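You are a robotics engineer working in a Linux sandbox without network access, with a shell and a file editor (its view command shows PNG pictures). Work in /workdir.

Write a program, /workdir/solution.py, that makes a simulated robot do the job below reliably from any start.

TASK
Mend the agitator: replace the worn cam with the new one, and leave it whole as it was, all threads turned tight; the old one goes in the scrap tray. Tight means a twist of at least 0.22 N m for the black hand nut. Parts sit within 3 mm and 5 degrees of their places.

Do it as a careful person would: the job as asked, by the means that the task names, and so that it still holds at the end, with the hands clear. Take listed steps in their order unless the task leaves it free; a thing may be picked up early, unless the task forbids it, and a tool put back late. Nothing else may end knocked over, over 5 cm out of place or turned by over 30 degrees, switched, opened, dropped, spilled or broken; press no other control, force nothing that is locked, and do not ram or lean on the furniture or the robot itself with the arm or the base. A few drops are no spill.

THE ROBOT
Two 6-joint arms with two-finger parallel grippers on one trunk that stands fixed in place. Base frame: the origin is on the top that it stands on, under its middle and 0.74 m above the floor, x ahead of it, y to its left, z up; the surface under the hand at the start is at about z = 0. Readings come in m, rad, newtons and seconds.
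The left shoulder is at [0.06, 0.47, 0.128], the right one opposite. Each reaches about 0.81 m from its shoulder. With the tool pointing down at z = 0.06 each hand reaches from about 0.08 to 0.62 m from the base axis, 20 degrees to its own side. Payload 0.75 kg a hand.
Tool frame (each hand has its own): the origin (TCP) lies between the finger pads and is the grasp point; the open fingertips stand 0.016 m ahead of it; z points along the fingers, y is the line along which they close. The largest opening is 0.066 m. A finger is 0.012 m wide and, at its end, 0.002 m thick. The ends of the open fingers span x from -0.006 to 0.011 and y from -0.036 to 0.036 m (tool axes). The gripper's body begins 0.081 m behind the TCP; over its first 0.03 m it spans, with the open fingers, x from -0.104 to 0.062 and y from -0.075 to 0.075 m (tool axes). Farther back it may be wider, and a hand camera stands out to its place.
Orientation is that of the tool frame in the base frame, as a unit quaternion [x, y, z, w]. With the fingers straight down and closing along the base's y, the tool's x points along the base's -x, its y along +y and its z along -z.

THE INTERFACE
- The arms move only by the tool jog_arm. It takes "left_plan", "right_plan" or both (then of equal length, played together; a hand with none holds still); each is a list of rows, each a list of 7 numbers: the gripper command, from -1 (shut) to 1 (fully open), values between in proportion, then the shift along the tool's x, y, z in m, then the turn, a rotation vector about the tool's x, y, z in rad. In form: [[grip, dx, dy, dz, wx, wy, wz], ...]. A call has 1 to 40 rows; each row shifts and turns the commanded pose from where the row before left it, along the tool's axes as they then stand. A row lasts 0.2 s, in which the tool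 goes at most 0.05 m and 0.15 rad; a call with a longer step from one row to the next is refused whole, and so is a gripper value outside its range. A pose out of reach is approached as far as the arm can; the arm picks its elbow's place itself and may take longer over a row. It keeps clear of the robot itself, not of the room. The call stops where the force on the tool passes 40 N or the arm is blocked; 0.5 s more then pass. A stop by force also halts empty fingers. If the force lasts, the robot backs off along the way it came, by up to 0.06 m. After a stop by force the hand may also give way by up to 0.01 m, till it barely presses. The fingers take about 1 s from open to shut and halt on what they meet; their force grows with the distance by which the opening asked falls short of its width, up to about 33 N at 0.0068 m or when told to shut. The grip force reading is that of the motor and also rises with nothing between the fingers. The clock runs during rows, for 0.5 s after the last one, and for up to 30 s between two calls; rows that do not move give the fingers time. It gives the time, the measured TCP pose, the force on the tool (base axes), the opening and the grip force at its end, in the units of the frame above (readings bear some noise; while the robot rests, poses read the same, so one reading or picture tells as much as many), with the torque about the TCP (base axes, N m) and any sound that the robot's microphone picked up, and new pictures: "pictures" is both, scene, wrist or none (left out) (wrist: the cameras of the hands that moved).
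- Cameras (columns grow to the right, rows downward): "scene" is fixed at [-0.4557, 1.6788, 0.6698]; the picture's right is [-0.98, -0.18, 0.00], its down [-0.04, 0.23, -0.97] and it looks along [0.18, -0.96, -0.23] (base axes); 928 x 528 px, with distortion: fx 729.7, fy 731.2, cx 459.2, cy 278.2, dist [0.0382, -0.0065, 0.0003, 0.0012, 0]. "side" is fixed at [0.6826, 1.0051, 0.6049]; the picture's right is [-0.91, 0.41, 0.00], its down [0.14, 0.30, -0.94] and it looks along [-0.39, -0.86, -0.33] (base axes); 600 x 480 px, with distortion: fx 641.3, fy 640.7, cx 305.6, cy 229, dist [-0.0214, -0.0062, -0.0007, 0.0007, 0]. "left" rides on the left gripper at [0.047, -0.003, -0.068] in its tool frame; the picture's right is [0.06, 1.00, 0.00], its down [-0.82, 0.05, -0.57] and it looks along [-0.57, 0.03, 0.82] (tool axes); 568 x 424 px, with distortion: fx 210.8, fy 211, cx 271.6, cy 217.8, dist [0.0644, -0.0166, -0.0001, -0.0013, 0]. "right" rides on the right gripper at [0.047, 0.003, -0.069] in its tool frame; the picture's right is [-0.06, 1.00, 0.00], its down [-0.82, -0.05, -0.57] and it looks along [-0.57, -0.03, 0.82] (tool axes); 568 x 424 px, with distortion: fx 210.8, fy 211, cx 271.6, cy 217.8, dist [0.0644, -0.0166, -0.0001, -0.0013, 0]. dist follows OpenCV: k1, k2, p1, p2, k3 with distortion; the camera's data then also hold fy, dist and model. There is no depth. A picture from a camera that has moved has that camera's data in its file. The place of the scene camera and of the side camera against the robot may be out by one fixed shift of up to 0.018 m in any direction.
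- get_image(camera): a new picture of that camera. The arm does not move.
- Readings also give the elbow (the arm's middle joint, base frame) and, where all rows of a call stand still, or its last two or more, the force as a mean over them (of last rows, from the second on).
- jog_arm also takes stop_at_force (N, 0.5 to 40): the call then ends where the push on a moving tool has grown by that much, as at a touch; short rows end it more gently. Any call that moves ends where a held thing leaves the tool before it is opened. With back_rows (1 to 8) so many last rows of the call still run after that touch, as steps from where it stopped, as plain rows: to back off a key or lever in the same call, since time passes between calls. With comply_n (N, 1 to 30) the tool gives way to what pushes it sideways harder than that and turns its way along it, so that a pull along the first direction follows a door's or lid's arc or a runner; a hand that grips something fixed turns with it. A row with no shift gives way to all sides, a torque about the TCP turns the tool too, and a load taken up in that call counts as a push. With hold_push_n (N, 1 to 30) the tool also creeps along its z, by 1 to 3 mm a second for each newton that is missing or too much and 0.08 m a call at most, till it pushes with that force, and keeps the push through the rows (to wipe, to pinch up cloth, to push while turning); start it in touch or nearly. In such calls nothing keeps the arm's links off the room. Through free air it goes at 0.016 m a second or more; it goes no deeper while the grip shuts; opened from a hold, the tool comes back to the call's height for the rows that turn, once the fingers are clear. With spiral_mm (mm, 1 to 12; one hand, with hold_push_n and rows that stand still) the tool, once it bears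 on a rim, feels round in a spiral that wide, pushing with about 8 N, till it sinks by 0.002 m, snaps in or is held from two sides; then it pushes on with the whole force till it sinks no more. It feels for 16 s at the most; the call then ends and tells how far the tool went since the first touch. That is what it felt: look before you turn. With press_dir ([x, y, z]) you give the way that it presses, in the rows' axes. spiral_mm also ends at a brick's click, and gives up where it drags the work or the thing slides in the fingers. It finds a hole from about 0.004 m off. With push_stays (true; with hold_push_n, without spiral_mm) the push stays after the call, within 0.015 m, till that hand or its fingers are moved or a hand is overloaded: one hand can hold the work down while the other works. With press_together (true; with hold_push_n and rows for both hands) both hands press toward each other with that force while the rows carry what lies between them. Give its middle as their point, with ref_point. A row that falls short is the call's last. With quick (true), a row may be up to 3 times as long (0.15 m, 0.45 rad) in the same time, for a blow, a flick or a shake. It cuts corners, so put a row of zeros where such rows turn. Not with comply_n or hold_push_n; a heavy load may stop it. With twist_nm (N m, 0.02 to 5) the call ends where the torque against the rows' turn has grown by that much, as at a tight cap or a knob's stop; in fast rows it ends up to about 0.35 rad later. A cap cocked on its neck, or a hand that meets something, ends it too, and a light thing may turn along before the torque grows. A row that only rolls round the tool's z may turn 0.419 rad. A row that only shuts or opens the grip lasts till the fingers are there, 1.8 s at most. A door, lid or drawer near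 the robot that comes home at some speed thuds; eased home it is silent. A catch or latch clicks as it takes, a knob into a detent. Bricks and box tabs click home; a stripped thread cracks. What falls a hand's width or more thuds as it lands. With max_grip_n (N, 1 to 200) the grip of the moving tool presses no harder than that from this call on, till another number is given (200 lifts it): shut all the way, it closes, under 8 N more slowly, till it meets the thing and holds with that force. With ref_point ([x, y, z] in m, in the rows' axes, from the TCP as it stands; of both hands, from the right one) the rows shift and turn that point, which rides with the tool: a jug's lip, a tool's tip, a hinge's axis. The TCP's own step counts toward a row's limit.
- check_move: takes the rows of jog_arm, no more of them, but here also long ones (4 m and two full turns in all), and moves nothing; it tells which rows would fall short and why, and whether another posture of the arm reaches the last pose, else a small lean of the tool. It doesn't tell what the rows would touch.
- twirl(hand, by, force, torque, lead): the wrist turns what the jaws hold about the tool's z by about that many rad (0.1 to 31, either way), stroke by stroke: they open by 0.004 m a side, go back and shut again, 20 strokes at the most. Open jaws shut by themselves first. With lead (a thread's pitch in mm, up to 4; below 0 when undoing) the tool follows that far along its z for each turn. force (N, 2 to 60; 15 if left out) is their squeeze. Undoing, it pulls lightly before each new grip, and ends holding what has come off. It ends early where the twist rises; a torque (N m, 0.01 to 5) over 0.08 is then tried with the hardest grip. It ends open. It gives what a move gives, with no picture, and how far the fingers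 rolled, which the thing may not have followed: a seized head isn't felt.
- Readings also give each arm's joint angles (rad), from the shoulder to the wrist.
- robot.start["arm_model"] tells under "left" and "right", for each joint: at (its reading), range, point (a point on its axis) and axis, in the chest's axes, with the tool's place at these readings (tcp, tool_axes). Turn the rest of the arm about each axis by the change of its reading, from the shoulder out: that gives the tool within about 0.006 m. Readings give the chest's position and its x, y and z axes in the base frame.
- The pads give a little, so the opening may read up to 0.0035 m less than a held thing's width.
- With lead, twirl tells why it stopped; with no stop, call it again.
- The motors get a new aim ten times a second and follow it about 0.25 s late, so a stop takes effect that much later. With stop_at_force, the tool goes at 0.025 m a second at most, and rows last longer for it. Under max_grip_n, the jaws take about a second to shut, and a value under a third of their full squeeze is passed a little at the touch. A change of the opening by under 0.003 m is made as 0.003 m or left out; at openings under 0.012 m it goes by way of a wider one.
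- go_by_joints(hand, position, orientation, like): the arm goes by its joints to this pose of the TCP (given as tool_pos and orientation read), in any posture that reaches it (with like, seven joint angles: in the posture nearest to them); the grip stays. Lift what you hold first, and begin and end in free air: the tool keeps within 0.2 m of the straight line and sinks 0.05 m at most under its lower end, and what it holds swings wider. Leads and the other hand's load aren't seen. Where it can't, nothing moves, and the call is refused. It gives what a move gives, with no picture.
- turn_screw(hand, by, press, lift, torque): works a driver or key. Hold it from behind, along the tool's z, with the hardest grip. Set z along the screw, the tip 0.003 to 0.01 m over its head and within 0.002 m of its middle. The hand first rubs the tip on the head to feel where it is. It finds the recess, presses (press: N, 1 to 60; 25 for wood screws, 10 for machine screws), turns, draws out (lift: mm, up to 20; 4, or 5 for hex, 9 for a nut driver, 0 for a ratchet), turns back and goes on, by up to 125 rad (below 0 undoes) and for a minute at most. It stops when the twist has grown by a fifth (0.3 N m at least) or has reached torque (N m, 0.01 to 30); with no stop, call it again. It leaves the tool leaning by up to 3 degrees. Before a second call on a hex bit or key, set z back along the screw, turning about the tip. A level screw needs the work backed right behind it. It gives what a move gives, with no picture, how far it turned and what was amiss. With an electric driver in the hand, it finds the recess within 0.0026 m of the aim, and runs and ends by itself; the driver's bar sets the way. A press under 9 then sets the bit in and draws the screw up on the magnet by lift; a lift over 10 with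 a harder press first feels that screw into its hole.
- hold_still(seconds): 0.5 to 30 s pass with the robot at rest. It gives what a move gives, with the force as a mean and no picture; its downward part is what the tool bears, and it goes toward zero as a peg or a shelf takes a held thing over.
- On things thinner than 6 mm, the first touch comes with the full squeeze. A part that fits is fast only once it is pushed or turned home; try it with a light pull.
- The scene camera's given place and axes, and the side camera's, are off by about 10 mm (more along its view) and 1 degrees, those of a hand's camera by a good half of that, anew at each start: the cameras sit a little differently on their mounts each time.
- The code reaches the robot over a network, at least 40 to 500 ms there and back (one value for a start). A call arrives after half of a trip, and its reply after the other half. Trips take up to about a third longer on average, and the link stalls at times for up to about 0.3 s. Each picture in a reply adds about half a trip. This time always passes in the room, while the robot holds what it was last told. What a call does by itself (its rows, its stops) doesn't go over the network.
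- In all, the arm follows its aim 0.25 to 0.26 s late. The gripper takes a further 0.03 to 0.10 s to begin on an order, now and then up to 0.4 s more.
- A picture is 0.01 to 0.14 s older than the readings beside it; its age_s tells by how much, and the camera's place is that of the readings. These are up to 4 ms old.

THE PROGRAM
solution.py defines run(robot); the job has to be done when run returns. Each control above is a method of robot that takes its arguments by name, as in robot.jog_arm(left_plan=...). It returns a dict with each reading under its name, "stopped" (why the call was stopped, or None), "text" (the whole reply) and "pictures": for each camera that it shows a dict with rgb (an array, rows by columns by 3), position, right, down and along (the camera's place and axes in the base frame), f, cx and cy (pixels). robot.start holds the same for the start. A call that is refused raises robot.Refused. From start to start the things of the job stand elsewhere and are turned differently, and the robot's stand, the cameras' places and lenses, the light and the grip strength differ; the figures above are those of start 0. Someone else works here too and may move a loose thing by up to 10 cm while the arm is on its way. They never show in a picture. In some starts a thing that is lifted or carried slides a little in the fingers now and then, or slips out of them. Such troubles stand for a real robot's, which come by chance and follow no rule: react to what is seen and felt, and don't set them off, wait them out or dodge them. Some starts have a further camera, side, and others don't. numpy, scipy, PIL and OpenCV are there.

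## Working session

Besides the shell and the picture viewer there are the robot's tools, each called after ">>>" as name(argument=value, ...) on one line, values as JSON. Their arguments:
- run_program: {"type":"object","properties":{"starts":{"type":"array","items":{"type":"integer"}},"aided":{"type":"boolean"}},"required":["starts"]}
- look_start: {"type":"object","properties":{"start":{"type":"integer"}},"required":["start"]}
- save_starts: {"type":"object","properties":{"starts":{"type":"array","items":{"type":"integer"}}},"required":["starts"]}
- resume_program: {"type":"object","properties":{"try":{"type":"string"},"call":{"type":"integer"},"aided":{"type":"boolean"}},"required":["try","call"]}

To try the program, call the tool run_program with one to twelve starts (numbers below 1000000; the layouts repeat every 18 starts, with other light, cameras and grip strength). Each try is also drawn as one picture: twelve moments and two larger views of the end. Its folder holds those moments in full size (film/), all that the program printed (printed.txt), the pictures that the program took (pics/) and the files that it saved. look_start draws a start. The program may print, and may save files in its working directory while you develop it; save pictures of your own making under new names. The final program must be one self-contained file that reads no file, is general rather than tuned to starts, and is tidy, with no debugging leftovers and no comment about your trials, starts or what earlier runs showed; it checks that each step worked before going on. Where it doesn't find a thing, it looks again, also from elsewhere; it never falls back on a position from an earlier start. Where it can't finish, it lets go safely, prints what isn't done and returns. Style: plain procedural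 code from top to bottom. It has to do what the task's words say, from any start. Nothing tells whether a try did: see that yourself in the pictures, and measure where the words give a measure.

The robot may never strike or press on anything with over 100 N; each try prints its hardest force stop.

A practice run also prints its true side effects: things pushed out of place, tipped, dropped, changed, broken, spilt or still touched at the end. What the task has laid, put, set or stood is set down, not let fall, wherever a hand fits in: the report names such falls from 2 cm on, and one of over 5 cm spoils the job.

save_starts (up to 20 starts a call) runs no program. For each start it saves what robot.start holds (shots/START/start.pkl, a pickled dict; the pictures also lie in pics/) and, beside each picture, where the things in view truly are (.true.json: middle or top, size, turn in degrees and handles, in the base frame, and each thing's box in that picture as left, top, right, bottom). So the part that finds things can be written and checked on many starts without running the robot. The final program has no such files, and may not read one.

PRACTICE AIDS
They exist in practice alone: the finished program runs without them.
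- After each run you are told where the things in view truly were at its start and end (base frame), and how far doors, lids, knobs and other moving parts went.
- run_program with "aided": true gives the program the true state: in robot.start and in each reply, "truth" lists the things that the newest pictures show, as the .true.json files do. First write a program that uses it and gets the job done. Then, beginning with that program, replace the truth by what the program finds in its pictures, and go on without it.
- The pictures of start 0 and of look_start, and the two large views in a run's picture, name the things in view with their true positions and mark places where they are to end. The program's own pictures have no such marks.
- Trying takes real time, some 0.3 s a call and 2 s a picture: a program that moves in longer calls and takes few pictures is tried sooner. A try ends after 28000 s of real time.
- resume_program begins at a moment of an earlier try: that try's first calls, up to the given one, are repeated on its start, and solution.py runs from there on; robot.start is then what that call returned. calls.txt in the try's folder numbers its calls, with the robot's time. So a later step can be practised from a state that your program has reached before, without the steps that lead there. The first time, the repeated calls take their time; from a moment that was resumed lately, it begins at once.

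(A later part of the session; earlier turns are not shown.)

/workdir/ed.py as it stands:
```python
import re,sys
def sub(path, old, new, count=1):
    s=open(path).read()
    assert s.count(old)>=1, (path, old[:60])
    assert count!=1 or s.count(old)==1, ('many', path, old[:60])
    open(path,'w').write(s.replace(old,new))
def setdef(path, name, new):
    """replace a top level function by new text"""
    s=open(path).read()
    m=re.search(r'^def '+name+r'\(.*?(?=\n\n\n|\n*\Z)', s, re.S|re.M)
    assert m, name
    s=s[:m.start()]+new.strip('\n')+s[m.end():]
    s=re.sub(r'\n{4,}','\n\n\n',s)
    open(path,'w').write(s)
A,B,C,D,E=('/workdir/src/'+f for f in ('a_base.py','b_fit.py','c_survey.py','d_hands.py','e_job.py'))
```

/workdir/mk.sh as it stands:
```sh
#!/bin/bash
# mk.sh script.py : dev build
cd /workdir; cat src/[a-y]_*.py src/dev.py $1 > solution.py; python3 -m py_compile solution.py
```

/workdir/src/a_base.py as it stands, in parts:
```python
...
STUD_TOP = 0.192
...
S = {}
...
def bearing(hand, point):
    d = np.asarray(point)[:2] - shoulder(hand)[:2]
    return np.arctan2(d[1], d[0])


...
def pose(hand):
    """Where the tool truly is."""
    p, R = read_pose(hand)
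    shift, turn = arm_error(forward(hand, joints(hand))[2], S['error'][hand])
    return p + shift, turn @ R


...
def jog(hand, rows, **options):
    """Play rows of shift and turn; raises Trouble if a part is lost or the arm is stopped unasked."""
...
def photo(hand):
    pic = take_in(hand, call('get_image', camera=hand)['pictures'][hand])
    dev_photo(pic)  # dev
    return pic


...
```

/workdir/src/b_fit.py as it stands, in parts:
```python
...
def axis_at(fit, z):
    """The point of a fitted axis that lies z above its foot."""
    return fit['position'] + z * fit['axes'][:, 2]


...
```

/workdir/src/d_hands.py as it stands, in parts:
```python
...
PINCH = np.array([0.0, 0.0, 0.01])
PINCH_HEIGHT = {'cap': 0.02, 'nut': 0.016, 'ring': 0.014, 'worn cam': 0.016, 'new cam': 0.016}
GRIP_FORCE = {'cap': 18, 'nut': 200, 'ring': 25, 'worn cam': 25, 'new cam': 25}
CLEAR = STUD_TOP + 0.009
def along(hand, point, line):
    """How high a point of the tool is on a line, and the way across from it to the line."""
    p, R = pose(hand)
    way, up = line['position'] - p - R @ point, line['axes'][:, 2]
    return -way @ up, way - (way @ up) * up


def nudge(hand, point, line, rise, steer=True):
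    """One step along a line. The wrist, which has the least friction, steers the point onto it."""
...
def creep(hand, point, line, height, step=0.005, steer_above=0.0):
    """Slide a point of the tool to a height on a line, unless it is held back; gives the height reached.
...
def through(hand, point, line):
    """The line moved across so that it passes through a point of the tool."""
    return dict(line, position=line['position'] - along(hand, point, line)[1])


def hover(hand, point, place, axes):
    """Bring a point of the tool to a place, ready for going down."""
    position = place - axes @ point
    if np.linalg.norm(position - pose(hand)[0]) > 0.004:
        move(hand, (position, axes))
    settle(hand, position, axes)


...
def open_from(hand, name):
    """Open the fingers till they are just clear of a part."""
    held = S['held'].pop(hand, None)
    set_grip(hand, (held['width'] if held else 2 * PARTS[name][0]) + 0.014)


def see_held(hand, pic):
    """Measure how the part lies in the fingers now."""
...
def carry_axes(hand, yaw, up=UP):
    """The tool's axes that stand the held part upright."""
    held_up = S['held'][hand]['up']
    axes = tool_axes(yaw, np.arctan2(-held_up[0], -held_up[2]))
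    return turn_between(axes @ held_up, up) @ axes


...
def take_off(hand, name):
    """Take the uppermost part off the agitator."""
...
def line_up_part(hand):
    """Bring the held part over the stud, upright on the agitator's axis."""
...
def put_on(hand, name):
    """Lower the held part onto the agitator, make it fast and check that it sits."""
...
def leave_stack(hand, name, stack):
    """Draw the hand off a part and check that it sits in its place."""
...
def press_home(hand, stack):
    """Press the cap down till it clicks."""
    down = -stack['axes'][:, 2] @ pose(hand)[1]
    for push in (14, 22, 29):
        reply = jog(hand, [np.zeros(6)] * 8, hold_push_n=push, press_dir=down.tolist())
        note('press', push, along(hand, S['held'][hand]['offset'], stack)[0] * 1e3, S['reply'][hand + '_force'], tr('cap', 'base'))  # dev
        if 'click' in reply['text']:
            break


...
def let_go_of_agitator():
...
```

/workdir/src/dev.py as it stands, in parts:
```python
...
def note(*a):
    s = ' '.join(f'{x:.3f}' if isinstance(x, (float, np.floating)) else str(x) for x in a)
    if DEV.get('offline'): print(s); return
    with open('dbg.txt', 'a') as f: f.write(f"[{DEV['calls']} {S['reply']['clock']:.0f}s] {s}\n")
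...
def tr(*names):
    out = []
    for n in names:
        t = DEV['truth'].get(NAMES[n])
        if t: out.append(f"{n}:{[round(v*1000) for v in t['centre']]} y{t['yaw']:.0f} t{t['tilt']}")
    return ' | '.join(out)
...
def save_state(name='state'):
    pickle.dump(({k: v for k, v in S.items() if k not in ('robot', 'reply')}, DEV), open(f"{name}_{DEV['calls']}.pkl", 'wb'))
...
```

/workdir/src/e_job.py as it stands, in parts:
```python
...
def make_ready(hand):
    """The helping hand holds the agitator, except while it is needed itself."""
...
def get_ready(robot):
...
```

>>> run_program(starts=[0,13,3], aided=true)

```text
start 0: the program ran to its end; ended at 69 s after 54 calls; force stops 0; side effects: agitator auger is still touched; picture: runs/021_start0/film.png
truly, at the start (base frame, m): agitator base middle [0.218, -0.028, 0.096], turned -53.0 degrees; agitator auger middle [0.218, -0.028, 0.09], turned -53.0 degrees; new cam middle [0.295, 0.285, 0.016], turned -90.0 degrees; thrust ring middle [0.218, -0.028, 0.153], turned -53.0 degrees; black hand nut middle [0.218, -0.028, 0.169], turned -53.0 degrees; blue softener cap middle [0.218, -0.028, 0.201], turned -53.0 degrees; worn cam middle [0.218, -0.028, 0.136], turned -53.0 degrees; scrap tray top [0.308, -0.278, 0.005], turned -115.0 degrees; scrap tray middle [0.308, -0.278, 0.015], turned -115.0 degrees; agitator leaflet middle [0.53, -0.021, 0.133], turned -95.0 degrees; spares tray middle [0.315, 0.24, 0.007], turned -90.0 degrees
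truly, at the end (base frame, m): agitator base middle [0.217, -0.033, 0.096], turned -53.0 degrees; agitator auger middle [0.217, -0.033, 0.09], turned -53.0 degrees; new cam middle [0.295, 0.285, 0.016], turned -90.0 degrees; thrust ring middle [0.217, -0.033, 0.153], turned -53.0 degrees; black hand nut middle [0.217, -0.033, 0.169], turned -53.0 degrees; blue softener cap middle [0.217, -0.033, 0.201], turned -50.0 degrees; worn cam middle [0.217, -0.033, 0.136], turned -53.0 degrees; scrap tray top [0.308, -0.278, 0.005], turned -115.0 degrees; scrap tray middle [0.308, -0.278, 0.015], turned -115.0 degrees; agitator leaflet middle [0.53, -0.021, 0.133], turned -95.0 degrees; spares tray middle [0.315, 0.24, 0.007], turned -90.0 degrees

start 13: the program ran to its end; ended at 222 s after 235 calls; force stops 0; side effects: agitator auger is still touched; agitator cup is still touched; picture: runs/021_start13/film.png
truly, at the start (base frame, m): agitator base middle [0.26, 0.025, 0.096], turned -89.0 degrees; agitator auger middle [0.26, 0.025, 0.09], turned -89.0 degrees; new cam middle [0.245, 0.335, 0.016], turned -90.0 degrees; thrust ring middle [0.26, 0.025, 0.153], turned -89.0 degrees; black hand nut middle [0.26, 0.025, 0.169], turned -89.0 degrees; blue softener cap middle [0.26, 0.025, 0.201], turned -89.0 degrees; worn cam middle [0.26, 0.025, 0.136], turned -89.0 degrees; scrap tray top [0.245, -0.17, 0.005], turned -110.0 degrees; agitator leaflet middle [0.485, 0.007, 0.133], turned -88.0 degrees; scrap tray middle [0.245, -0.17, 0.015], turned -110.0 degrees; spares tray middle [0.265, 0.29, 0.007], turned -90.0 degrees
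truly, at the end (base frame, m): agitator base middle [0.262, 0.03, 0.096], turned -87.0 degrees; agitator auger middle [0.262, 0.03, 0.09], turned -87.0 degrees; new cam middle [0.245, 0.335, 0.016], turned -90.0 degrees; thrust ring middle [0.262, 0.03, 0.153], turned -87.0 degrees; black hand nut middle [0.262, 0.03, 0.169], turned -87.0 degrees; blue softener cap middle [0.251, 0.032, 0.213], turned -94.0 degrees; worn cam middle [0.262, 0.03, 0.136], turned -87.0 degrees; scrap tray top [0.245, -0.17, 0.005], turned -110.0 degrees; agitator leaflet middle [0.485, 0.007, 0.133], turned -88.0 degrees; scrap tray middle [0.245, -0.17, 0.015], turned -110.0 degrees; spares tray middle [0.265, 0.29, 0.007], turned -90.0 degrees

start 3: the program ran to its end; ended at 385 s after 272 calls; force stops 0; side effects: none; picture: runs/021_start3/film.png
truly, at the start (base frame, m): agitator base middle [0.257, -0.001, 0.096], turned -78.0 degrees; agitator auger middle [0.257, -0.001, 0.09], turned -78.0 degrees; new cam middle [0.295, 0.285, 0.016], turned -90.0 degrees; thrust ring middle [0.257, -0.001, 0.153], turned -78.0 degrees; black hand nut middle [0.257, -0.001, 0.169], turned -78.0 degrees; blue softener cap middle [0.257, -0.001, 0.201], turned -78.0 degrees; worn cam middle [0.257, -0.001, 0.136], turned -78.0 degrees; scrap tray top [0.311, -0.236, 0.005], turned -82.0 degrees; spares tray middle [0.315, 0.24, 0.007], turned -90.0 degrees; scrap tray middle [0.311, -0.236, 0.015], turned -82.0 degrees; agitator leaflet middle [0.543, -0.047, 0.133], turned -91.0 degrees
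truly, at the end (base frame, m): agitator base middle [0.258, -0.006, 0.096], turned -77.0 degrees; agitator auger middle [0.258, -0.006, 0.09], turned -76.0 degrees; new cam middle [0.295, 0.285, 0.016], turned -90.0 degrees; thrust ring middle [0.258, -0.006, 0.153], turned -76.0 degrees; black hand nut middle [0.258, -0.006, 0.169], turned -77.0 degrees; blue softener cap middle [0.258, -0.006, 0.201], turned -77.0 degrees; worn cam middle [0.258, -0.006, 0.136], turned -76.0 degrees; scrap tray top [0.311, -0.236, 0.005], turned -82.0 degrees; spares tray middle [0.315, 0.24, 0.007], turned -90.0 degrees; agitator leaflet middle [0.543, -0.047, 0.133], turned -91.0 degrees; scrap tray middle [0.311, -0.236, 0.015], turned -82.0 degrees
```

```bash
cd /workdir && tail -22 runs/021_start0/dbg.txt | cut -c1-220; echo; grep -n "PROBE\|TROUBLE\|line up\|press\|heard\|seated" runs/021_start13/dbg.txt runs/021_start3/dbg.txt | cut -c9-250
```

```text
[21 24s] mount right [-0.33  1.89 -3.87] [-0.02  0.52 -0.28] 0.085 104.200
[21 24s] arm right [ 0.   -0.36 -0.25  2.52 -1.56  0.68] [ 0.   -0.02] -2.081 -0.807 at [219.22 -22.24] worst 0.251
[23 26s] mount right [-0.33  1.9  -3.85] [-0.01  0.52 -0.29] 0.079 105.500
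[23 26s] arm right [ 0.   -0.29 -0.19  2.53 -1.69  0.71] [ 0.   -0.01] -2.664 -0.793 at [219.23 -22.24] worst 0.285
[32 45s] hold left [223.29 -26.18 102.41] z [ 17.43 -54.32] yaw -72.232 F [-1.7, 3.0, 1.6] Tz -0.170 w 47.900 32.900 
[33 47s] pressed left [224.   -28.18 102.31] z [ 17.55 -54.51] yaw -72.158 F [-3.4, 8.3, 16.2] Tz -0.090 w 47.900 32.700 
[39 54s] stack right (array([219.97, -24.81,   0.94]), array([-0.02, -0.12]), np.float64(0.9), 218) base:[219, -30, 96] y-53 t0
[40 55s]      creep 233.2 [1.16 0.88] lag 0.0 [-0.16  0.08] Fz 0.600
[41 56s]      creep 223.6 [-1.06  0.52] lag 0.0 [0.19 0.2 ] Fz 3.300
[42 57s]      creep 216.7 [-0.49  0.49] lag 0.0 [0.19 0.21] Fz 3.600
[43 58s]      creep 210.6 [0.32 0.27] lag 0.0 [0.19 0.23] Fz 2.800
[44 59s]      creep 203.9 [-0.61 -0.33] lag 0.0 [-0.14  0.7 ] Fz 3.300
[45 59s]      creep 201.9 [-0.4  -0.09] lag 0.0 [-0.13  0.71] Fz 2.000
[46 61s] shut right [219.98 -25.77 212.99] z [-0.73  0.68] yaw 69.952 F [1.1, 4.7, 1.0] Tz 0.010 w 55.000 15.200 cap:[219, -30, 201] y-53 t0 | base:[219, -30, 96] y-53 t0
[47 62s]      creep 180.9 [-0.99  0.29] lag 5.1 [-0.04  0.77] Fz -11.400
[48 62s]      creep 181.0 [-1.84  0.21] lag 10.0 [0.53 0.75] Fz -16.700
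[49 63s]      creep 184.1 [-3.54  0.15] lag 0.0 [1.12 0.88] Fz -17.500
[50 64s]      creep 189.3 [-5.37 -0.31] lag 0.0 [1.46 0.97] Fz -16.300
[51 65s]      creep 193.1 [-3.95  1.41] lag 3.2 [1.57 0.61] Fz -21.100
[52 66s]      creep 200.3 [-1.05  3.22] lag 0.0 [1.06 0.52] Fz -20.200
[54 69s]    >> jog_arm {} ['stopped in row 3 (right hand): the held thing left the tool; the commanded pose is now the measured one']
[54 69s] TROUBLE the cap slipped out of the fingers

_start13/dbg.txt:20:[33 48s] pressed right [258.75  27.45 103.44] z [21.08 53.25] yaw 68.416 F [-3.5, -6.7, 15.7] Tz -0.230 w 47.800 31.800 
_start13/dbg.txt:31:[49 65s]    >> jog_arm {} ['heard: pop']
_start13/dbg.txt:37:[55 69s] line up 205.752 [ 36.35 -73.86  -0.1 ] 0.336
_start13/dbg.txt:40:[59 74s] line up 203.622 [-1.16  0.44  0.  ] 0.762
_start13/dbg.txt:55:[76 89s] PROBE 0.000 0.000 h 182.080 across [-0.13 -0.07] Fz 6.000 cap:[262, 31, 202] y-88 t1 | nut:[261, 30, 169] y-87 t0
_start13/dbg.txt:72:[96 107s] PROBE 1.000 0.000 h 183.909 across [-0.7  -0.65] Fz 5.100 cap:[261, 32, 204] y-89 t7 | nut:[261, 30, 169] y-87 t0
_start13/dbg.txt:90:[119 129s] PROBE -1.000 0.000 h 183.155 across [ 0.19 -0.43] Fz 6.700 cap:[261, 32, 204] y-90 t5 | nut:[261, 30, 169] y-87 t0
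_start13/dbg.txt:103:[135 144s] PROBE 0.000 1.000 h 190.960 across [-0.39 -1.34] Fz 7.100 cap:[262, 34, 212] y-92 t15 | nut:[262, 30, 169] y-87 t0
_start13/dbg.txt:119:[150 156s] PROBE 0.000 -1.000 h 196.911 across [0.01 0.97] Fz 1.300 cap:[260, 32, 217] y-93 t4 | nut:[262, 30, 169] y-87 t0
_start13/dbg.txt:130:[162 166s] PROBE 2.000 0.000 h 191.729 across [-2.3   0.61] Fz 5.400 cap:[260, 35, 212] y-93 t4 | nut:[262, 30, 169] y-87 t0
_start13/dbg.txt:143:[175 176s] PROBE -2.000 0.000 h 203.145 across [ 0.74 -0.72] Fz -4.000 cap:[260, 32, 223] y-93 t5 | nut:[262, 30, 169] y-87 t0
_start13/dbg.txt:155:[189 187s] PROBE 0.000 2.000 h 190.957 across [-0.43 -1.55] Fz 6.800 cap:[261, 33, 211] y-94 t7 | nut:[262, 30, 169] y-87 t0
_start13/dbg.txt:174:[207 201s] PROBE 0.000 -2.000 h 191.008 across [-0.12  1.41] Fz 5.600 cap:[258, 32, 211] y-94 t7 | nut:[262, 30, 169] y-87 t0
_start13/dbg.txt:180:[211 204s] line up 203.067 [ 2.09  1.26 -0.  ] 6.966
_start13/dbg.txt:187:[216 208s] line up 194.717 [ 3.41  4.4  -0.01] 8.328
_start13/dbg.txt:194:[221 212s] line up 195.700 [ 6.47  3.27 -0.01] 8.299
_start13/dbg.txt:201:[226 215s] line up 191.593 [ 5.67  4.96 -0.01] 8.675
_start13/dbg.txt:208:[231 219s] line up 192.680 [ 9.55  0.25 -0.02] 7.006
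_start13/dbg.txt:213:[235 222s] TROUBLE the cap could not be lined up with the stud
_start3/dbg.txt:20:[33 60s] pressed left [255.61  -9.86 102.45] z [ 21.36 -53.14] yaw -68.110 F [-3.2, 5.4, 14.6] Tz -0.110 w 47.400 32.700 
_start3/dbg.txt:31:[49 83s]    >> jog_arm {} ['heard: pop']
_start3/dbg.txt:37:[55 89s] line up 205.317 [31.45 71.53  0.2 ] 0.712
_start3/dbg.txt:40:[59 96s] line up 202.796 [ 0.46 -0.73 -0.  ] 0.596
_start3/dbg.txt:53:[76 119s] PROBE 0.000 0.000 h 182.975 across [ 0.83 -0.16] Fz 5.300 cap:[257, -6, 203] y-77 t2 | nut:[257, -6, 169] y-77 t0
_start3/dbg.txt:70:[98 148s] PROBE 1.000 0.000 h 182.771 across [ 0.06 -0.2 ] Fz 3.100 cap:[257, -7, 202] y-77 t1 | nut:[257, -6, 169] y-77 t0
_start3/dbg.txt:87:[119 176s] PROBE -1.000 0.000 h 182.651 across [ 0.92 -0.28] Fz 4.700 cap:[258, -6, 202] y-77 t1 | nut:[257, -6, 169] y-77 t0
_start3/dbg.txt:105:[141 203s] PROBE 0.000 1.000 h 182.475 across [ 0.96 -0.26] Fz 4.400 cap:[257, -6, 202] y-77 t1 | nut:[257, -6, 169] y-77 t0
_start3/dbg.txt:124:[164 232s] PROBE 0.000 -1.000 h 182.491 across [0.54 0.6 ] Fz 6.700 cap:[258, -7, 202] y-77 t2 | nut:[257, -6, 169] y-77 t0
_start3/dbg.txt:138:[182 256s] PROBE 2.000 0.000 h 192.508 across [-1.47  0.21] Fz 5.200 cap:[257, -8, 211] y-77 t5 | nut:[257, -6, 169] y-77 t0
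_start3/dbg.txt:149:[197 276s] PROBE -2.000 0.000 h 191.714 across [1.98 0.48] Fz 3.600 cap:[258, -5, 211] y-78 t1 | nut:[258, -6, 169] y-77 t0
_start3/dbg.txt:160:[213 298s] PROBE 0.000 2.000 h 193.077 across [ 0.02 -2.37] Fz 3.700 cap:[256, -5, 212] y-77 t1 | nut:[258, -6, 169] y-77 t0
_start3/dbg.txt:172:[230 320s] PROBE 0.000 -2.000 h 190.711 across [0.42 0.95] Fz 6.700 cap:[258, -7, 210] y-77 t1 | nut:[258, -6, 169] y-77 t0
_start3/dbg.txt:177:[234 325s] line up 198.677 [28.17 70.11  0.19] 1.766
_start3/dbg.txt:180:[239 335s] line up 202.982 [1.05 1.75 0.01] 0.527
_start3/dbg.txt:183:[243 343s] line up 203.486 [0.06 0.65 0.  ] 0.154
_start3/dbg.txt:192:[254 358s] press 14 182.037 [1.6, 3.2, 14.2] cap:[258, -6, 201] y-77 t3 | base:[258, -6, 96] y-77 t0
_start3/dbg.txt:193:[255 360s]    >> jog_arm {'hold_push_n': 22, 'press_dir': [0.03661122563264079, -0.05108076082188388, 0.9980232332122999]} ['heard: snap']
_start3/dbg.txt:194:[255 360s] press 22 181.116 [0.0, 0.2, 24.0] cap:[258, -6, 201] y-77 t2 | base:[258, -6, 96] y-77 t0
_start3/dbg.txt:195:[256 363s] press 29 170.772 [-2.3, -1.6, 21.9] cap:[258, -6, 201] y-77 t0 | base:[258, -6, 96] y-77 t0
_start3/dbg.txt:204:[268 376s] seated cap [0.4  0.09 0.61] [-0.25  0.01] 0.741 cap:[258, -6, 201] y-77 t0 | base:[258, -6, 96] y-77 t0
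```

```bash
cd /workdir && sed -n 41,56p runs/021_start13/dbg.txt | cut -c1-200; sed -n 91,104p runs/021_start13/dbg.txt | cut -c1-200; sed -n 126,139p runs/021_start3/dbg.txt | cut -c1-200
python3 - <<'EOF'
exec(open('/workdir/ed.py').read())
sub(D,"'cap': 0.02, 'nut'","'cap': 0.016, 'nut'")
sub(D,"{'cap': 18,","{'cap': 200,")
sub(D,"if 'click' in reply['text']","if 'snap' in reply['text']")
EOF
cat > h1.py <<'E'
def run(robot):
    try:
        get_ready(robot)
        hand = S['worker']
        make_ready(hand)
        save_state()
        for dx, dy in ((0.0025, 0), (0, -0.0025), (-.002, .002)):
            take_off(hand, 'cap')
            stack = line_up_part(hand)
            point = S['held'][hand]['offset']
            line = dict(stack, position=stack['position'] + pose(hand)[1] @ [dx, dy, 0])
            hover(hand, point, axis_at(line, CLEAR), carry_axes(hand, bearing(hand, stack['position']), stack['axes'][:, 2]))
            for _ in range(2):
                nudge(hand, point, line, 0.0)
            creep(hand, point, line, STUD_TOP + 0.004)
            h = creep(hand, point, line, 0.179, step=0.002, steer_above=STUD_TOP - 0.002)
            a = along(hand, point, stack)[1]
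            fit = see_held(hand, photo(hand))
            note('PROBE', dx * 1e3, dy * 1e3, 'h', h * 1e3, 'across', (a @ pose(hand)[1])[:2] * 1e3, 'Fz', S['reply'][hand + '_force'][2], tr('cap', 'nut'))
            down = -stack['axes'][:, 2] @ pose(hand)[1]
            jog(hand, [np.zeros(6)] * 8, hold_push_n=10, press_dir=down.tolist(), spiral_mm=4)
            h, a = along(hand, point, stack)
            fit = see_held(hand, photo(hand))
            note('SPIRAL', 'h', h * 1e3, 'across', (a @ pose(hand)[1])[:2] * 1e3, 'Fz', S['reply'][hand + '_force'][2], tr('cap', 'nut'))
            if h < 0.186:
                press_home(hand, stack)
                open_from(hand, 'cap')
                S['on'].append('cap')
                leave_stack(hand, 'cap', stack)
            else:
                creep(hand, point, through(hand, point, stack), CLEAR+.004, steer_above=0.19)
                put_on(hand, 'cap')
        let_go_of_agitator()
    except Trouble as t:
        note('TROUBLE', t)
E
./mk.sh h1.py
```

```text
[63 79s]      creep 197.0 [-1.2  -0.37] lag 0.0 [-0.4  -0.59] Fz 2.900
[64 80s]      creep 194.6 [-0.78 -0.39] lag 0.0 [-0.4  -0.59] Fz 3.700
[65 81s]      creep 193.0 [-0.12 -0.49] lag 0.0 [-0.81 -0.59] Fz 2.500
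[66 81s]      creep 190.9 [-0.5  -0.41] lag 0.0 [-0.65 -0.56] Fz 3.000
[67 82s]      creep 190.4 [ 0.05 -0.35] lag 1.6 [-0.87 -0.68] Fz 3.400
[68 83s]      creep 188.7 [ 0.13 -0.09] lag 0.0 [-0.87 -0.68] Fz 3.400
[69 84s]      creep 185.7 [ 0.13 -0.18] lag 0.0 [-0.87 -0.69] Fz 3.700
[70 85s]      creep 184.0 [-0.03 -0.14] lag 0.0 [-0.87 -0.69] Fz 2.900
[71 86s]      creep 183.7 [ 0.01 -0.17] lag 1.7 [-0.97 -0.62] Fz 2.600
[72 86s]      creep 182.2 [-0.06 -0.11] lag 0.0 [-1.13 -0.66] Fz 4.100
[73 87s]      creep 182.1 [-0.05 -0.17] lag 1.9 [-1.38 -0.63] Fz 4.500
[74 88s]      creep 182.0 [-0.07 -0.14] lag 3.8 [-1.64 -0.6 ] Fz 5.900
[75 89s]      creep 182.1 [-0.13 -0.07] lag 5.8 [-1.8  -0.62] Fz 6.000
[76 89s] held cap [-1.24  0.48 31.43] [-2.41 -1.21] 0.791 68 [33.41 56.47 74.84]
[76 89s] PROBE 0.000 0.000 h 182.080 across [-0.13 -0.07] Fz 6.000 cap:[262, 31, 202] y-88 t1 | nut:[261, 30, 169] y-87 t0
[77 90s]      creep 181.8 [-0.09 -0.04] lag 5.0 [-1.8  -0.62] Fz -2.100
[120 130s]      creep 184.1 [-1.58  0.1 ] lag 3.6 [ 0.69 -1.03] Fz -4.400
[121 131s]      creep 191.9 [-5.27 -0.21] lag 0.0 [ 1.41 -0.96] Fz -4.600
[122 132s]      creep 196.2 [-1.73 -0.03] lag 0.0 [ 0.49 -0.9 ] Fz -4.000
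[123 133s]      creep 200.0 [-0.16 -0.05] lag 0.0 [ 0.43 -1.  ] Fz -3.800
[128 140s]      creep 196.7 [ 0.3  -0.73] lag 0.0 [ 2.8 -2. ] Fz 3.200
[129 140s]      creep 195.3 [0.1  0.98] lag 0.0 [ 2.38 -2.42] Fz 3.600
[130 141s]      creep 192.7 [-0.07  0.83] lag 0.0 [ 2.54 -2.39] Fz 3.000
[131 142s]      creep 191.5 [-0.89  0.86] lag 0.0 [ 2.53 -2.38] Fz 3.700
[132 143s]      creep 190.9 [-0.93 -0.51] lag 1.4 [ 2.37 -2.  ] Fz 4.500
[133 144s]      creep 190.9 [-0.98 -0.4 ] lag 3.4 [ 2.37 -2.  ] Fz 3.600
[134 144s]      creep 191.0 [-0.4  -0.34] lag 5.5 [ 1.54 -2.  ] Fz 7.100
[135 144s] held cap [-7.22  0.09 30.39] [14.35  0.32] 0.843 70 [23.47 43.91 61.06]
[135 144s] PROBE 0.000 1.000 h 190.960 across [-0.39 -1.34] Fz 7.100 cap:[262, 34, 212] y-92 t15 | nut:[262, 30, 169] y-87 t0
[136 145s]      creep 194.9 [-0.95  0.17] lag 2.7 [ 1.8  -2.03] Fz -2.200
[166 235s]      creep 189.1 [-0.59 -0.22] lag 0.0 [-8.65  0.24] Fz -5.300
[167 236s]      creep 194.8 [-3.38 -0.09] lag 0.0 [-8.08  0.2 ] Fz -3.300
[168 238s]      creep 199.0 [-0.67  0.21] lag 0.0 [-8.75  0.18] Fz -1.700
[169 239s]      creep 202.4 [0.16 0.36] lag 0.0 [-9.    0.15] Fz -4.500
[175 249s]      creep 196.0 [-0.89  0.29] lag 0.0 [-6.35  0.69] Fz 1.600
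[176 250s]      creep 195.6 [-0.86  0.38] lag 1.6 [-6.35  0.69] Fz 1.800
[177 251s]      creep 195.3 [0.32 0.39] lag 3.3 [-6.76  0.69] Fz 2.000
[178 252s]      creep 192.6 [0.86 0.38] lag 0.0 [-6.76  0.69] Fz 2.600
[179 254s]      creep 192.3 [0.81 0.29] lag 1.7 [-6.76  0.67] Fz 3.200
[180 255s]      creep 192.3 [0.78 0.28] lag 3.7 [-7.17  0.67] Fz 3.800
[181 256s]      creep 192.5 [0.49 0.22] lag 5.9 [-7.48  0.74] Fz 5.200
[182 256s] held cap [ 1.28 -0.34 31.51] [-2.82  1.13] 0.690 58 [30.   48.1  60.83]
[182 256s] PROBE 2.000 0.000 h 192.508 across [-1.47  0.21] Fz 5.200 cap:[257, -8, 211] y-77 t5 | nut:[257, -6, 169] y-77 t0
[183 258s]      creep 192.3 [-2.39  0.02] lag 3.6 [-6.98  0.8 ] Fz 1.600
```

>>> run_program(starts=[0,13,3], aided=true)

```text
start 0: the program ran to its end; ended at 240 s after 207 calls; force stops 0; side effects: none; picture: runs/022_start0/film.png
truly, at the start (base frame, m): agitator base middle [0.218, -0.028, 0.096], turned -53.0 degrees; agitator auger middle [0.218, -0.028, 0.09], turned -53.0 degrees; new cam middle [0.295, 0.285, 0.016], turned -90.0 degrees; thrust ring middle [0.218, -0.028, 0.153], turned -53.0 degrees; black hand nut middle [0.218, -0.028, 0.169], turned -53.0 degrees; blue softener cap middle [0.218, -0.028, 0.201], turned -53.0 degrees; worn cam middle [0.218, -0.028, 0.136], turned -53.0 degrees; scrap tray top [0.308, -0.278, 0.005], turned -115.0 degrees; scrap tray middle [0.308, -0.278, 0.015], turned -115.0 degrees; agitator leaflet middle [0.53, -0.021, 0.133], turned -95.0 degrees; spares tray middle [0.315, 0.24, 0.007], turned -90.0 degrees
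truly, at the end (base frame, m): agitator base middle [0.218, -0.033, 0.096], turned -53.0 degrees; agitator auger middle [0.218, -0.033, 0.09], turned -53.0 degrees; new cam middle [0.295, 0.285, 0.016], turned -90.0 degrees; thrust ring middle [0.218, -0.032, 0.153], turned -53.0 degrees; black hand nut middle [0.218, -0.033, 0.169], turned -53.0 degrees; blue softener cap middle [0.218, -0.033, 0.201], turned -42.0 degrees; worn cam middle [0.218, -0.033, 0.136], turned -53.0 degrees; scrap tray top [0.308, -0.278, 0.005], turned -115.0 degrees; spares tray middle [0.315, 0.24, 0.007], turned -90.0 degrees; agitator leaflet middle [0.53, -0.021, 0.133], turned -95.0 degrees; scrap tray middle [0.308, -0.278, 0.015], turned -115.0 degrees

start 13: the program ran to its end; ended at 243 s after 205 calls; force stops 0; side effects: none; picture: runs/022_start13/film.png
truly, at the start (base frame, m): agitator base middle [0.26, 0.025, 0.096], turned -89.0 degrees; agitator auger middle [0.26, 0.025, 0.09], turned -89.0 degrees; new cam middle [0.245, 0.335, 0.016], turned -90.0 degrees; thrust ring middle [0.26, 0.025, 0.153], turned -89.0 degrees; black hand nut middle [0.26, 0.025, 0.169], turned -89.0 degrees; blue softener cap middle [0.26, 0.025, 0.201], turned -89.0 degrees; worn cam middle [0.26, 0.025, 0.136], turned -89.0 degrees; scrap tray top [0.245, -0.17, 0.005], turned -110.0 degrees; agitator leaflet middle [0.485, 0.007, 0.133], turned -88.0 degrees; scrap tray middle [0.245, -0.17, 0.015], turned -110.0 degrees; spares tray middle [0.265, 0.29, 0.007], turned -90.0 degrees
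truly, at the end (base frame, m): agitator base middle [0.262, 0.031, 0.096], turned -87.0 degrees; agitator auger middle [0.262, 0.031, 0.09], turned -87.0 degrees; new cam middle [0.245, 0.335, 0.016], turned -90.0 degrees; thrust ring middle [0.262, 0.031, 0.153], turned -87.0 degrees; black hand nut middle [0.262, 0.031, 0.169], turned -87.0 degrees; blue softener cap middle [0.262, 0.031, 0.201], turned -97.0 degrees; worn cam middle [0.262, 0.031, 0.136], turned -87.0 degrees; scrap tray top [0.244, -0.211, 0.005], turned -97.0 degrees; agitator leaflet middle [0.485, 0.007, 0.133], turned -88.0 degrees; scrap tray middle [0.244, -0.211, 0.015], turned -97.0 degrees; spares tray middle [0.265, 0.29, 0.007], turned -90.0 degrees

start 3: the program ran to its end; ended at 321 s after 199 calls; force stops 0; side effects: none; picture: runs/022_start3/film.png
truly, at the start (base frame, m): agitator base middle [0.257, -0.001, 0.096], turned -78.0 degrees; agitator auger middle [0.257, -0.001, 0.09], turned -78.0 degrees; new cam middle [0.295, 0.285, 0.016], turned -90.0 degrees; thrust ring middle [0.257, -0.001, 0.153], turned -78.0 degrees; black hand nut middle [0.257, -0.001, 0.169], turned -78.0 degrees; blue softener cap middle [0.257, -0.001, 0.201], turned -78.0 degrees; worn cam middle [0.257, -0.001, 0.136], turned -78.0 degrees; scrap tray top [0.311, -0.236, 0.005], turned -82.0 degrees; spares tray middle [0.315, 0.24, 0.007], turned -90.0 degrees; scrap tray middle [0.311, -0.236, 0.015], turned -82.0 degrees; agitator leaflet middle [0.543, -0.047, 0.133], turned -91.0 degrees
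truly, at the end (base frame, m): agitator base middle [0.257, -0.005, 0.096], turned -77.0 degrees; agitator auger middle [0.257, -0.005, 0.09], turned -76.0 degrees; new cam middle [0.295, 0.285, 0.016], turned -90.0 degrees; thrust ring middle [0.257, -0.005, 0.153], turned -76.0 degrees; black hand nut middle [0.257, -0.005, 0.169], turned -77.0 degrees; blue softener cap middle [0.257, -0.005, 0.201], turned -77.0 degrees; worn cam middle [0.257, -0.005, 0.136], turned -76.0 degrees; scrap tray top [0.311, -0.236, 0.005], turned -82.0 degrees; scrap tray middle [0.311, -0.236, 0.015], turned -82.0 degrees; agitator leaflet middle [0.543, -0.047, 0.133], turned -91.0 degrees; spares tray middle [0.315, 0.24, 0.007], turned -90.0 degrees
```

```bash
cd /workdir && grep -h "PROBE\|SPIRAL\|TROUBLE\|line up\|press\|>>\|seated\|shut\|eased\|opened\|hold" runs/022_start0/dbg.txt runs/022_start13/dbg.txt runs/022_start3/dbg.txt | sed -e "s/'press_dir': \[[^]]*\]//" | cut -c1-230
```

```text
[33 46s] hold left [223.89 -27.55 102.39] z [ 17.9  -54.19] yaw -71.748 F [-1.3, 4.0, 3.3] Tz -0.090 w 47.500 32.800 
[34 48s] pressed left [224.22 -29.1  102.33] z [ 17.91 -54.4 ] yaw -71.789 F [-2.0, 8.4, 16.3] Tz -0.020 w 47.500 32.000 
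[48 63s] shut right [220.43 -24.45 207.31] z [-0.09  0.59] yaw 70.137 F [1.0, 6.4, 2.4] Tz 0.010 w 55.000 32.500 cap:[219, -30, 201] y-53 t0 | base:[219, -30, 96] y-53 t0
[51 65s]    >> jog_arm {} ['heard: pop']
[57 69s] line up 203.843 [30.23 75.35  0.25] 1.512
[61 75s] line up 203.092 [-0.15  0.39  0.  ] 2.782
[63 77s] line up 203.750 [ 0.85 -0.64 -0.  ] 0.352
[76 89s] PROBE 2.500 0.000 h 191.286 across [-1.3  0.5] Fz 7.300 cap:[219, -34, 211] y-53 t1 | nut:[218, -32, 169] y-53 t0
[77 93s]    >> jog_arm {'hold_push_n': 10, , 'spiral_mm': 4} ['the right tool went since the first touch: [0.0, 0.001, -0.0085]', 'stopped in row 8 (right hand): it sank and bears again, or is held from two sides; the commanded po
[78 93s] SPIRAL h 183.007 across [-0.69 -0.26] Fz -3.100 cap:[218, -33, 203] y-52 t2 | nut:[218, -32, 169] y-53 t0
[79 96s] press 14 182.680 [0.9, 1.8, 15.4] cap:[219, -32, 202] y-52 t1 | base:[218, -32, 96] y-53 t0
[80 98s]    >> jog_arm {'hold_push_n': 22, } ['heard: snap']
[80 98s] press 22 181.389 [-1.2, -1.3, 24.5] cap:[219, -32, 201] y-52 t0 | base:[219, -32, 96] y-53 t0
[91 106s] seated cap [0.34 0.02 0.09] [-0.13 -0.08] 0.731 cap:[219, -32, 201] y-52 t0 | base:[219, -32, 96] y-53 t0
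[105 119s] shut right [219.29 -27.76 201.75] z [-0.72  0.72] yaw 70.006 F [0.3, 5.2, 0.0] Tz 0.000 w 54.500 32.800 cap:[219, -32, 201] y-52 t0 | base:[219, -32, 96] y-53 t0
[109 122s]    >> jog_arm {} ['heard: pop']
[116 127s] line up 202.242 [29.96 78.59  0.23] 1.653
[121 135s] line up 202.075 [-0.38 -0.1  -0.  ] 0.547
[131 144s] PROBE 0.000 -2.500 h 193.297 across [-0.79  3.78] Fz 4.400 cap:[222, -34, 212] y-51 t3 | nut:[218, -33, 169] y-53 t0
[132 163s]    >> jog_arm {'hold_push_n': 10, , 'spiral_mm': 4} ['the right tool went since the first touch: [-0.0041, 0.0006, -0.0127]', 'stopped in row 8 (right hand): it sank and bears again, or is held from two sides; the comma
[133 163s] SPIRAL h 180.108 across [-1.19 -0.63] Fz 0.500 cap:[219, -33, 203] y-43 t3 | nut:[218, -33, 169] y-53 t0
[134 165s] press 14 182.735 [0.5, 2.2, 15.8] cap:[219, -33, 202] y-43 t3 | base:[218, -32, 96] y-53 t0
[135 167s]    >> jog_arm {'hold_push_n': 22, } ['heard: snap']
[135 167s] press 22 181.506 [-0.4, -1.6, 25.0] cap:[219, -33, 201] y-43 t3 | base:[218, -32, 96] y-53 t0
[146 175s] seated cap [0.35 0.55 0.26] [-0.08 -0.08] 0.731 cap:[218, -32, 201] y-43 t0 | base:[218, -32, 96] y-53 t0
[160 189s] shut right [218.84 -28.32 206.55] z [-0.23  0.21] yaw 70.286 F [1.4, 3.5, -0.6] Tz -0.010 w 53.000 33.100 cap:[218, -32, 201] y-43 t0 | base:[218, -32, 96] y-53 t0
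[164 192s]    >> jog_arm {} ['heard: pop']
[170 196s] line up 203.598 [27.14 79.86  0.25] 1.881
[175 203s] line up 203.068 [0.51 0.23 0.  ] 2.450
[177 206s] line up 202.902 [0.11 0.61 0.  ] 1.365
[189 217s] PROBE -2.000 2.000 h 192.080 across [ 1.45 -0.63] Fz 6.600 cap:[219, -31, 212] y-43 t1 | nut:[218, -33, 169] y-53 t0
[190 220s]    >> jog_arm {'hold_push_n': 10, , 'spiral_mm': 4} ['the right tool went since the first touch: [-0.0003, -0.0023, -0.0093]', 'stopped in row 8 (right hand): it sank and bears again, or is held from two sides; the comm
[191 220s] SPIRAL h 182.893 across [-0.62 -0.09] Fz -3.000 cap:[218, -33, 202] y-42 t1 | nut:[218, -33, 169] y-53 t0
[192 223s] press 14 182.612 [-0.4, 1.6, 15.6] cap:[219, -32, 202] y-42 t1 | base:[218, -33, 96] y-53 t0
[193 225s]    >> jog_arm {'hold_push_n': 22, } ['heard: snap']
[193 225s] press 22 181.584 [-2.0, 0.2, 25.4] cap:[218, -33, 201] y-42 t0 | base:[218, -33, 96] y-53 t0
[203 232s] seated cap [ 0.25 -0.24 -0.12] [-0.14 -0.04] 0.759 cap:[218, -33, 201] y-42 t0 | base:[218, -33, 96] y-53 t0
[204 233s] eased left [223.97 -32.81 101.68] z [ 17.8  -54.42] yaw -71.894 F [0.8, -6.7, 5.2] Tz -0.010 w 47.400 32.200 
[205 234s] opened left [223.42 -27.81  91.2 ] z [ 18.18 -54.17] yaw -71.465 F [0.3, -0.9, 0.9] Tz -0.050 w 66.000 0.100 
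[206 239s]    >> jog_arm {} ['left hand out of reach, approached as far as the arm can: row 17 (row 17: the arm would meet the other arm; short by 0.006 m and 0.07 rad)']
[207 240s]    >> jog_arm {} ['left hand out of reach, approached as far as the arm can: row 1 (row 1: the arm would meet the other arm; short by 0.001 m and 0.122 rad)']
[33 47s] hold right [257.47  22.79 102.7 ] z [21.33 52.94] yaw 68.045 F [-1.0, -3.0, 1.9] Tz 0.210 w 48.200 33.400 
[34 49s] pressed right [259.15  25.31 102.71] z [21.44 53.11] yaw 68.010 F [-2.8, -4.1, 15.0] Tz -0.420 w 48.000 32.300 
[48 64s] shut left [271.25  29.66 205.69] z [ 1.04 -2.07] yaw -64.605 F [4.0, -9.3, 2.9] Tz 0.010 w 54.700 33.100 cap:[263, 28, 201] y-88 t0 | base:[263, 28, 96] y-88 t0
[51 67s]    >> jog_arm {} ['heard: pop']
[57 71s] line up 203.903 [ 37.39 -74.39  -0.08] 0.456
[62 78s] line up 201.600 [-2.22  1.82  0.  ] 1.359
[66 85s] line up 200.395 [-0.16 -0.79  0.  ] 1.407
[78 95s] PROBE 2.500 0.000 h 191.958 across [-2.67 -0.15] Fz 4.200 cap:[261, 33, 212] y-89 t3 | nut:[263, 30, 169] y-88 t0
[79 113s]    >> jog_arm {'hold_push_n': 10, , 'spiral_mm': 4} ['the left tool went since the first touch: [0.0029, -0.0022, -0.0041]']
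[80 113s] SPIRAL h 181.293 across [ 0.71 -1.54] Fz 14.400 cap:[266, 29, 202] y-93 t0 | nut:[265, 29, 169] y-88 t0
[81 116s] press 14 182.242 [-4.2, 9.5, 15.3] cap:[266, 29, 202] y-93 t0 | base:[265, 29, 96] y-88 t0
[82 118s]    >> jog_arm {'hold_push_n': 22, } ['heard: snap']
[82 118s] press 22 179.744 [-3.9, 8.4, 24.8] cap:[266, 29, 201] y-95 t0 | base:[266, 29, 96] y-88 t0
[93 126s] seated cap [ 2.98 -1.49  0.13] [0.07 0.02] 0.731 cap:[266, 29, 201] y-95 t0 | base:[266, 29, 96] y-88 t0
[107 140s] shut left [273.82  30.44 205.68] z [ 0.74 -2.81] yaw -64.184 F [0.3, -5.6, 1.5] Tz 0.090 w 53.300 32.600 cap:[266, 29, 201] y-95 t0 | base:[266, 29, 96] y-88 t0
[111 143s]    >> jog_arm {} ['heard: pop']
[117 147s] line up 206.449 [ 36.06 -73.49  -0.11] 1.585
[121 153s] line up 204.882 [-0.85  0.45  0.  ] 0.248
[134 165s] PROBE 0.000 -2.500 h 192.366 across [-0.17  2.81] Fz 6.700 cap:[262, 29, 213] y-95 t1 | nut:[264, 30, 169] y-87 t0
[135 170s]    >> jog_arm {'hold_push_n': 10, , 'spiral_mm': 4} ['the left tool went since the first touch: [0.0027, 0.0, -0.0101]', 'stopped in row 8 (left hand): it sank and bears again, or is held from two sides; the commanded p
[136 170s] SPIRAL h 182.483 across [1.51 0.13] Fz 1.500 cap:[265, 29, 203] y-97 t6 | nut:[264, 30, 169] y-87 t0
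[137 172s] press 14 181.319 [0.9, -0.4, 15.3] cap:[264, 29, 201] y-97 t3 | base:[264, 30, 96] y-88 t0
[138 175s]    >> jog_arm {'hold_push_n': 22, } ['heard: snap']
[138 175s] press 22 180.488 [-0.3, 2.4, 25.5] cap:[264, 30, 201] y-97 t0 | base:[264, 30, 96] y-88 t0
[149 183s] seated cap [-0.48  0.03  0.24] [ 0.4  -0.15] 0.676 cap:[264, 30, 201] y-97 t0 | base:[264, 30, 96] y-87 t0
[163 198s] shut left [272.31  31.48 208.11] z [ 0.77 -2.3 ] yaw -64.447 F [3.0, -8.5, 1.3] Tz 0.000 w 52.800 33.400 cap:[264, 30, 201] y-97 t0 | base:[264, 30, 96] y-87 t0
[167 201s]    >> jog_arm {} ['heard: pop']
[173 205s] line up 206.172 [ 36.   -76.07  -0.13] 0.507
[177 211s] line up 203.646 [-0.94  0.33  0.  ] 0.392
[187 220s] PROBE -2.000 2.000 h 191.823 across [ 1.58 -1.39] Fz 5.400 cap:[264, 30, 212] y-97 t1 | nut:[262, 31, 169] y-87 t0
[188 223s]    >> jog_arm {'hold_push_n': 10, , 'spiral_mm': 4} ['the left tool went since the first touch: [-0.0003, 0.0005, -0.0081]', 'stopped in row 8 (left hand): it sank and bears again, or is held from two sides; the command
[189 223s] SPIRAL h 182.403 across [ 0.36 -0.37] Fz 2.700 cap:[263, 31, 202] y-97 t1 | nut:[262, 31, 169] y-87 t0
[190 225s] press 14 181.813 [0.5, -1.4, 15.8] cap:[263, 32, 202] y-97 t3 | base:[262, 31, 96] y-87 t0
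[191 227s]    >> jog_arm {'hold_push_n': 22, } ['heard: snap']
[191 227s] press 22 181.210 [-0.8, 1.2, 24.9] cap:[262, 31, 201] y-97 t2 | base:[262, 31, 96] y-87 t0
[201 235s] seated cap [-0.18  0.34  0.16] [ 0.29 -0.18] 0.713 cap:[262, 31, 201] y-97 t0 | base:[262, 31, 96] y-87 t0
[202 236s] eased right [258.56  29.18 101.93] z [21.18 53.2 ] yaw 68.305 F [1.9, 6.3, 5.5] Tz 0.280 w 48.000 31.200 
[203 238s]    >> jog_arm {} ["right hand out of reach, approached as far as the arm can: row 1 (row 1: the arm can't take that pose from this posture; short by 0.0 m and 0.052 rad)"]
[203 238s] opened right [258.86  29.18 101.93] z [21.18 53.2 ] yaw 68.301 F [-0.5, -0.6, -1.1] Tz -0.040 w 65.800 0.000 
[204 241s]    >> jog_arm {} ["right hand out of reach, approached as far as the arm can: row 13 (row 13: the arm can't take that pose from this posture; short by 0.005 m and 0.07 rad)"]
[205 243s]    >> jog_arm {} ['right hand out of reach, approached as far as the arm can: row 7 (row 7: the arm would meet the other arm; short by 0.006 m and 0.105 rad)']
[33 60s] hold left [254.79  -8.18 102.61] z [ 21.17 -52.98] yaw -68.245 F [-1.8, 1.3, 2.4] Tz -0.070 w 47.400 32.700 
[34 62s] pressed left [255.36  -8.79 102.63] z [ 21.38 -53.13] yaw -68.096 F [-3.8, 8.0, 16.2] Tz 0.040 w 47.400 32.300 
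[48 83s] shut right [260.06  -5.53 208.61] z [3.53 7.79] yaw 66.983 F [0.8, 0.9, -0.6] Tz -0.020 w 52.700 33.000 cap:[258, -3, 201] y-77 t0 | base:[258, -3, 96] y-77 t0
[51 86s]    >> jog_arm {} ['heard: pop']
[57 92s] line up 204.336 [32.06 73.61  0.2 ] 0.730
[61 100s] line up 203.637 [0.33 0.42 0.  ] 1.174
[72 114s] PROBE 2.500 0.000 h 192.018 across [-1.42 -0.51] Fz 2.300 cap:[257, -6, 212] y-77 t1 | nut:[258, -5, 169] y-77 t0
[73 133s]    >> jog_arm {'hold_push_n': 10, , 'spiral_mm': 4} ['the right tool went since the first touch: [-0.0007, -0.0003, -0.0006]']
[74 133s] SPIRAL h 181.726 across [-0.22 -0.37] Fz 13.000 cap:[257, -5, 202] y-78 t2 | nut:[258, -5, 169] y-77 t0
[75 136s] press 14 181.574 [2.5, 0.4, 15.8] cap:[257, -6, 202] y-78 t2 | base:[258, -5, 96] y-77 t0
[76 139s]    >> jog_arm {'hold_push_n': 22, } ['heard: snap']
[76 139s] press 22 180.680 [2.0, -0.9, 24.9] cap:[258, -6, 201] y-78 t2 | base:[258, -5, 96] y-77 t0
[87 151s] seated cap [ 0.22 -0.83  0.04] [-0.27 -0.02] 0.741 cap:[258, -5, 201] y-78 t0 | base:[258, -5, 96] y-77 t0
[102 172s] shut right [260.21  -6.65 207.46] z [2.41 6.21] yaw 66.694 F [0.3, 2.9, 0.1] Tz 0.000 w 52.400 32.900 cap:[258, -5, 201] y-78 t0 | base:[258, -5, 96] y-77 t0
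[106 177s]    >> jog_arm {} ['heard: pop']
[112 183s] line up 204.552 [32.93 75.79  0.23] 1.799
[117 192s] line up 197.891 [-1.65  0.11 -0.  ] 3.175
[121 199s] line up 203.570 [ 0.83 -0.63  0.  ] 1.036
[134 217s] PROBE 0.000 -2.500 h 192.314 across [0.15 2.33] Fz 4.700 cap:[260, -7, 212] y-77 t1 | nut:[257, -6, 169] y-77 t0
[135 224s]    >> jog_arm {'hold_push_n': 10, , 'spiral_mm': 4} ['the right tool went since the first touch: [-0.0021, 0.0009, -0.0102]', 'stopped in row 8 (right hand): it sank and bears again, or is held from two sides; the comma
[136 224s] SPIRAL h 182.188 across [0.41 0.06] Fz 1.700 cap:[258, -6, 202] y-77 t2 | nut:[257, -6, 169] y-77 t0
[137 227s] press 14 181.116 [-1.8, -0.7, 14.6] cap:[258, -6, 202] y-77 t3 | base:[257, -6, 96] y-77 t0
[138 230s]    >> jog_arm {'hold_push_n': 22, } ['heard: snap']
[138 230s] press 22 180.728 [-2.2, -5.7, 23.8] cap:[258, -6, 201] y-77 t4 | base:[258, -5, 96] y-77 t0
[139 232s]    >> jog_arm {} ["right hand out of reach, approached as far as the arm can: row 1 (row 1: the arm can't take that pose from this posture; short by 0.0 m and 0.052 rad)"]
[143 236s] seated cap [-0.09  0.07 -0.01] [ 0.02 -0.09] 0.868 cap:[258, -5, 201] y-77 t0 | base:[258, -5, 96] y-77 t0
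[158 257s] shut right [260.43  -7.02 206.14] z [2.13 5.61] yaw 66.534 F [1.2, 5.2, -0.1] Tz -0.030 w 52.700 32.600 cap:[258, -5, 201] y-77 t0 | base:[258, -5, 96] y-77 t0
[162 262s]    >> jog_arm {} ['heard: pop']
[168 268s] line up 203.535 [32.28 78.27  0.18] 0.745
[173 277s] line up 202.923 [-0.74  0.15 -0.  ] 1.370
[186 294s] PROBE -2.000 2.000 h 191.325 across [ 1.49 -0.92] Fz 5.300 cap:[257, -4, 211] y-77 t2 | nut:[257, -6, 169] y-77 t0
[187 299s]    >> jog_arm {'hold_push_n': 10, , 'spiral_mm': 4} ['the right tool went since the first touch: [0.0002, -0.0012, -0.0087]', 'stopped in row 8 (right hand): it sank and bears again, or is held from two sides; the comma
[188 299s] SPIRAL h 182.480 across [ 0.42 -0.47] Fz 2.800 cap:[257, -6, 202] y-77 t1 | nut:[257, -6, 169] y-77 t0
[189 302s] press 14 181.858 [-0.5, 0.0, 15.0] cap:[257, -6, 202] y-77 t2 | base:[257, -6, 96] y-77 t0
[190 305s]    >> jog_arm {'hold_push_n': 22, } ['heard: snap']
[190 305s] press 22 180.926 [-1.5, -3.8, 23.6] cap:[257, -7, 201] y-77 t3 | base:[257, -6, 96] y-77 t0
[191 307s]    >> jog_arm {} ["right hand out of reach, approached as far as the arm can: row 1 (row 1: the arm can't take that pose from this posture; short by 0.0 m and 0.052 rad)"]
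[195 311s] seated cap [-0.09 -0.1  -0.01] [-0.2  -0.45] 0.704 cap:[257, -6, 201] y-77 t0 | base:[257, -6, 96] y-77 t0
[196 313s] eased left [255.06 -11.86 101.89] z [ 21.19 -53.18] yaw -68.283 F [2.2, -6.8, 4.7] Tz -0.090 w 47.100 32.100 
[197 314s] opened left [256.1   -6.51  92.7 ] z [ 21.21 -53.04] yaw -68.203 F [-0.2, -0.5, 1.5] Tz 0.040 w 66.000 0.100 
[199 320s]    >> jog_arm {} ['left hand out of reach, approached as far as the arm can: row 3 (row 3: the arm would meet the other arm; short by 0.001 m and 0.105 rad)']
```

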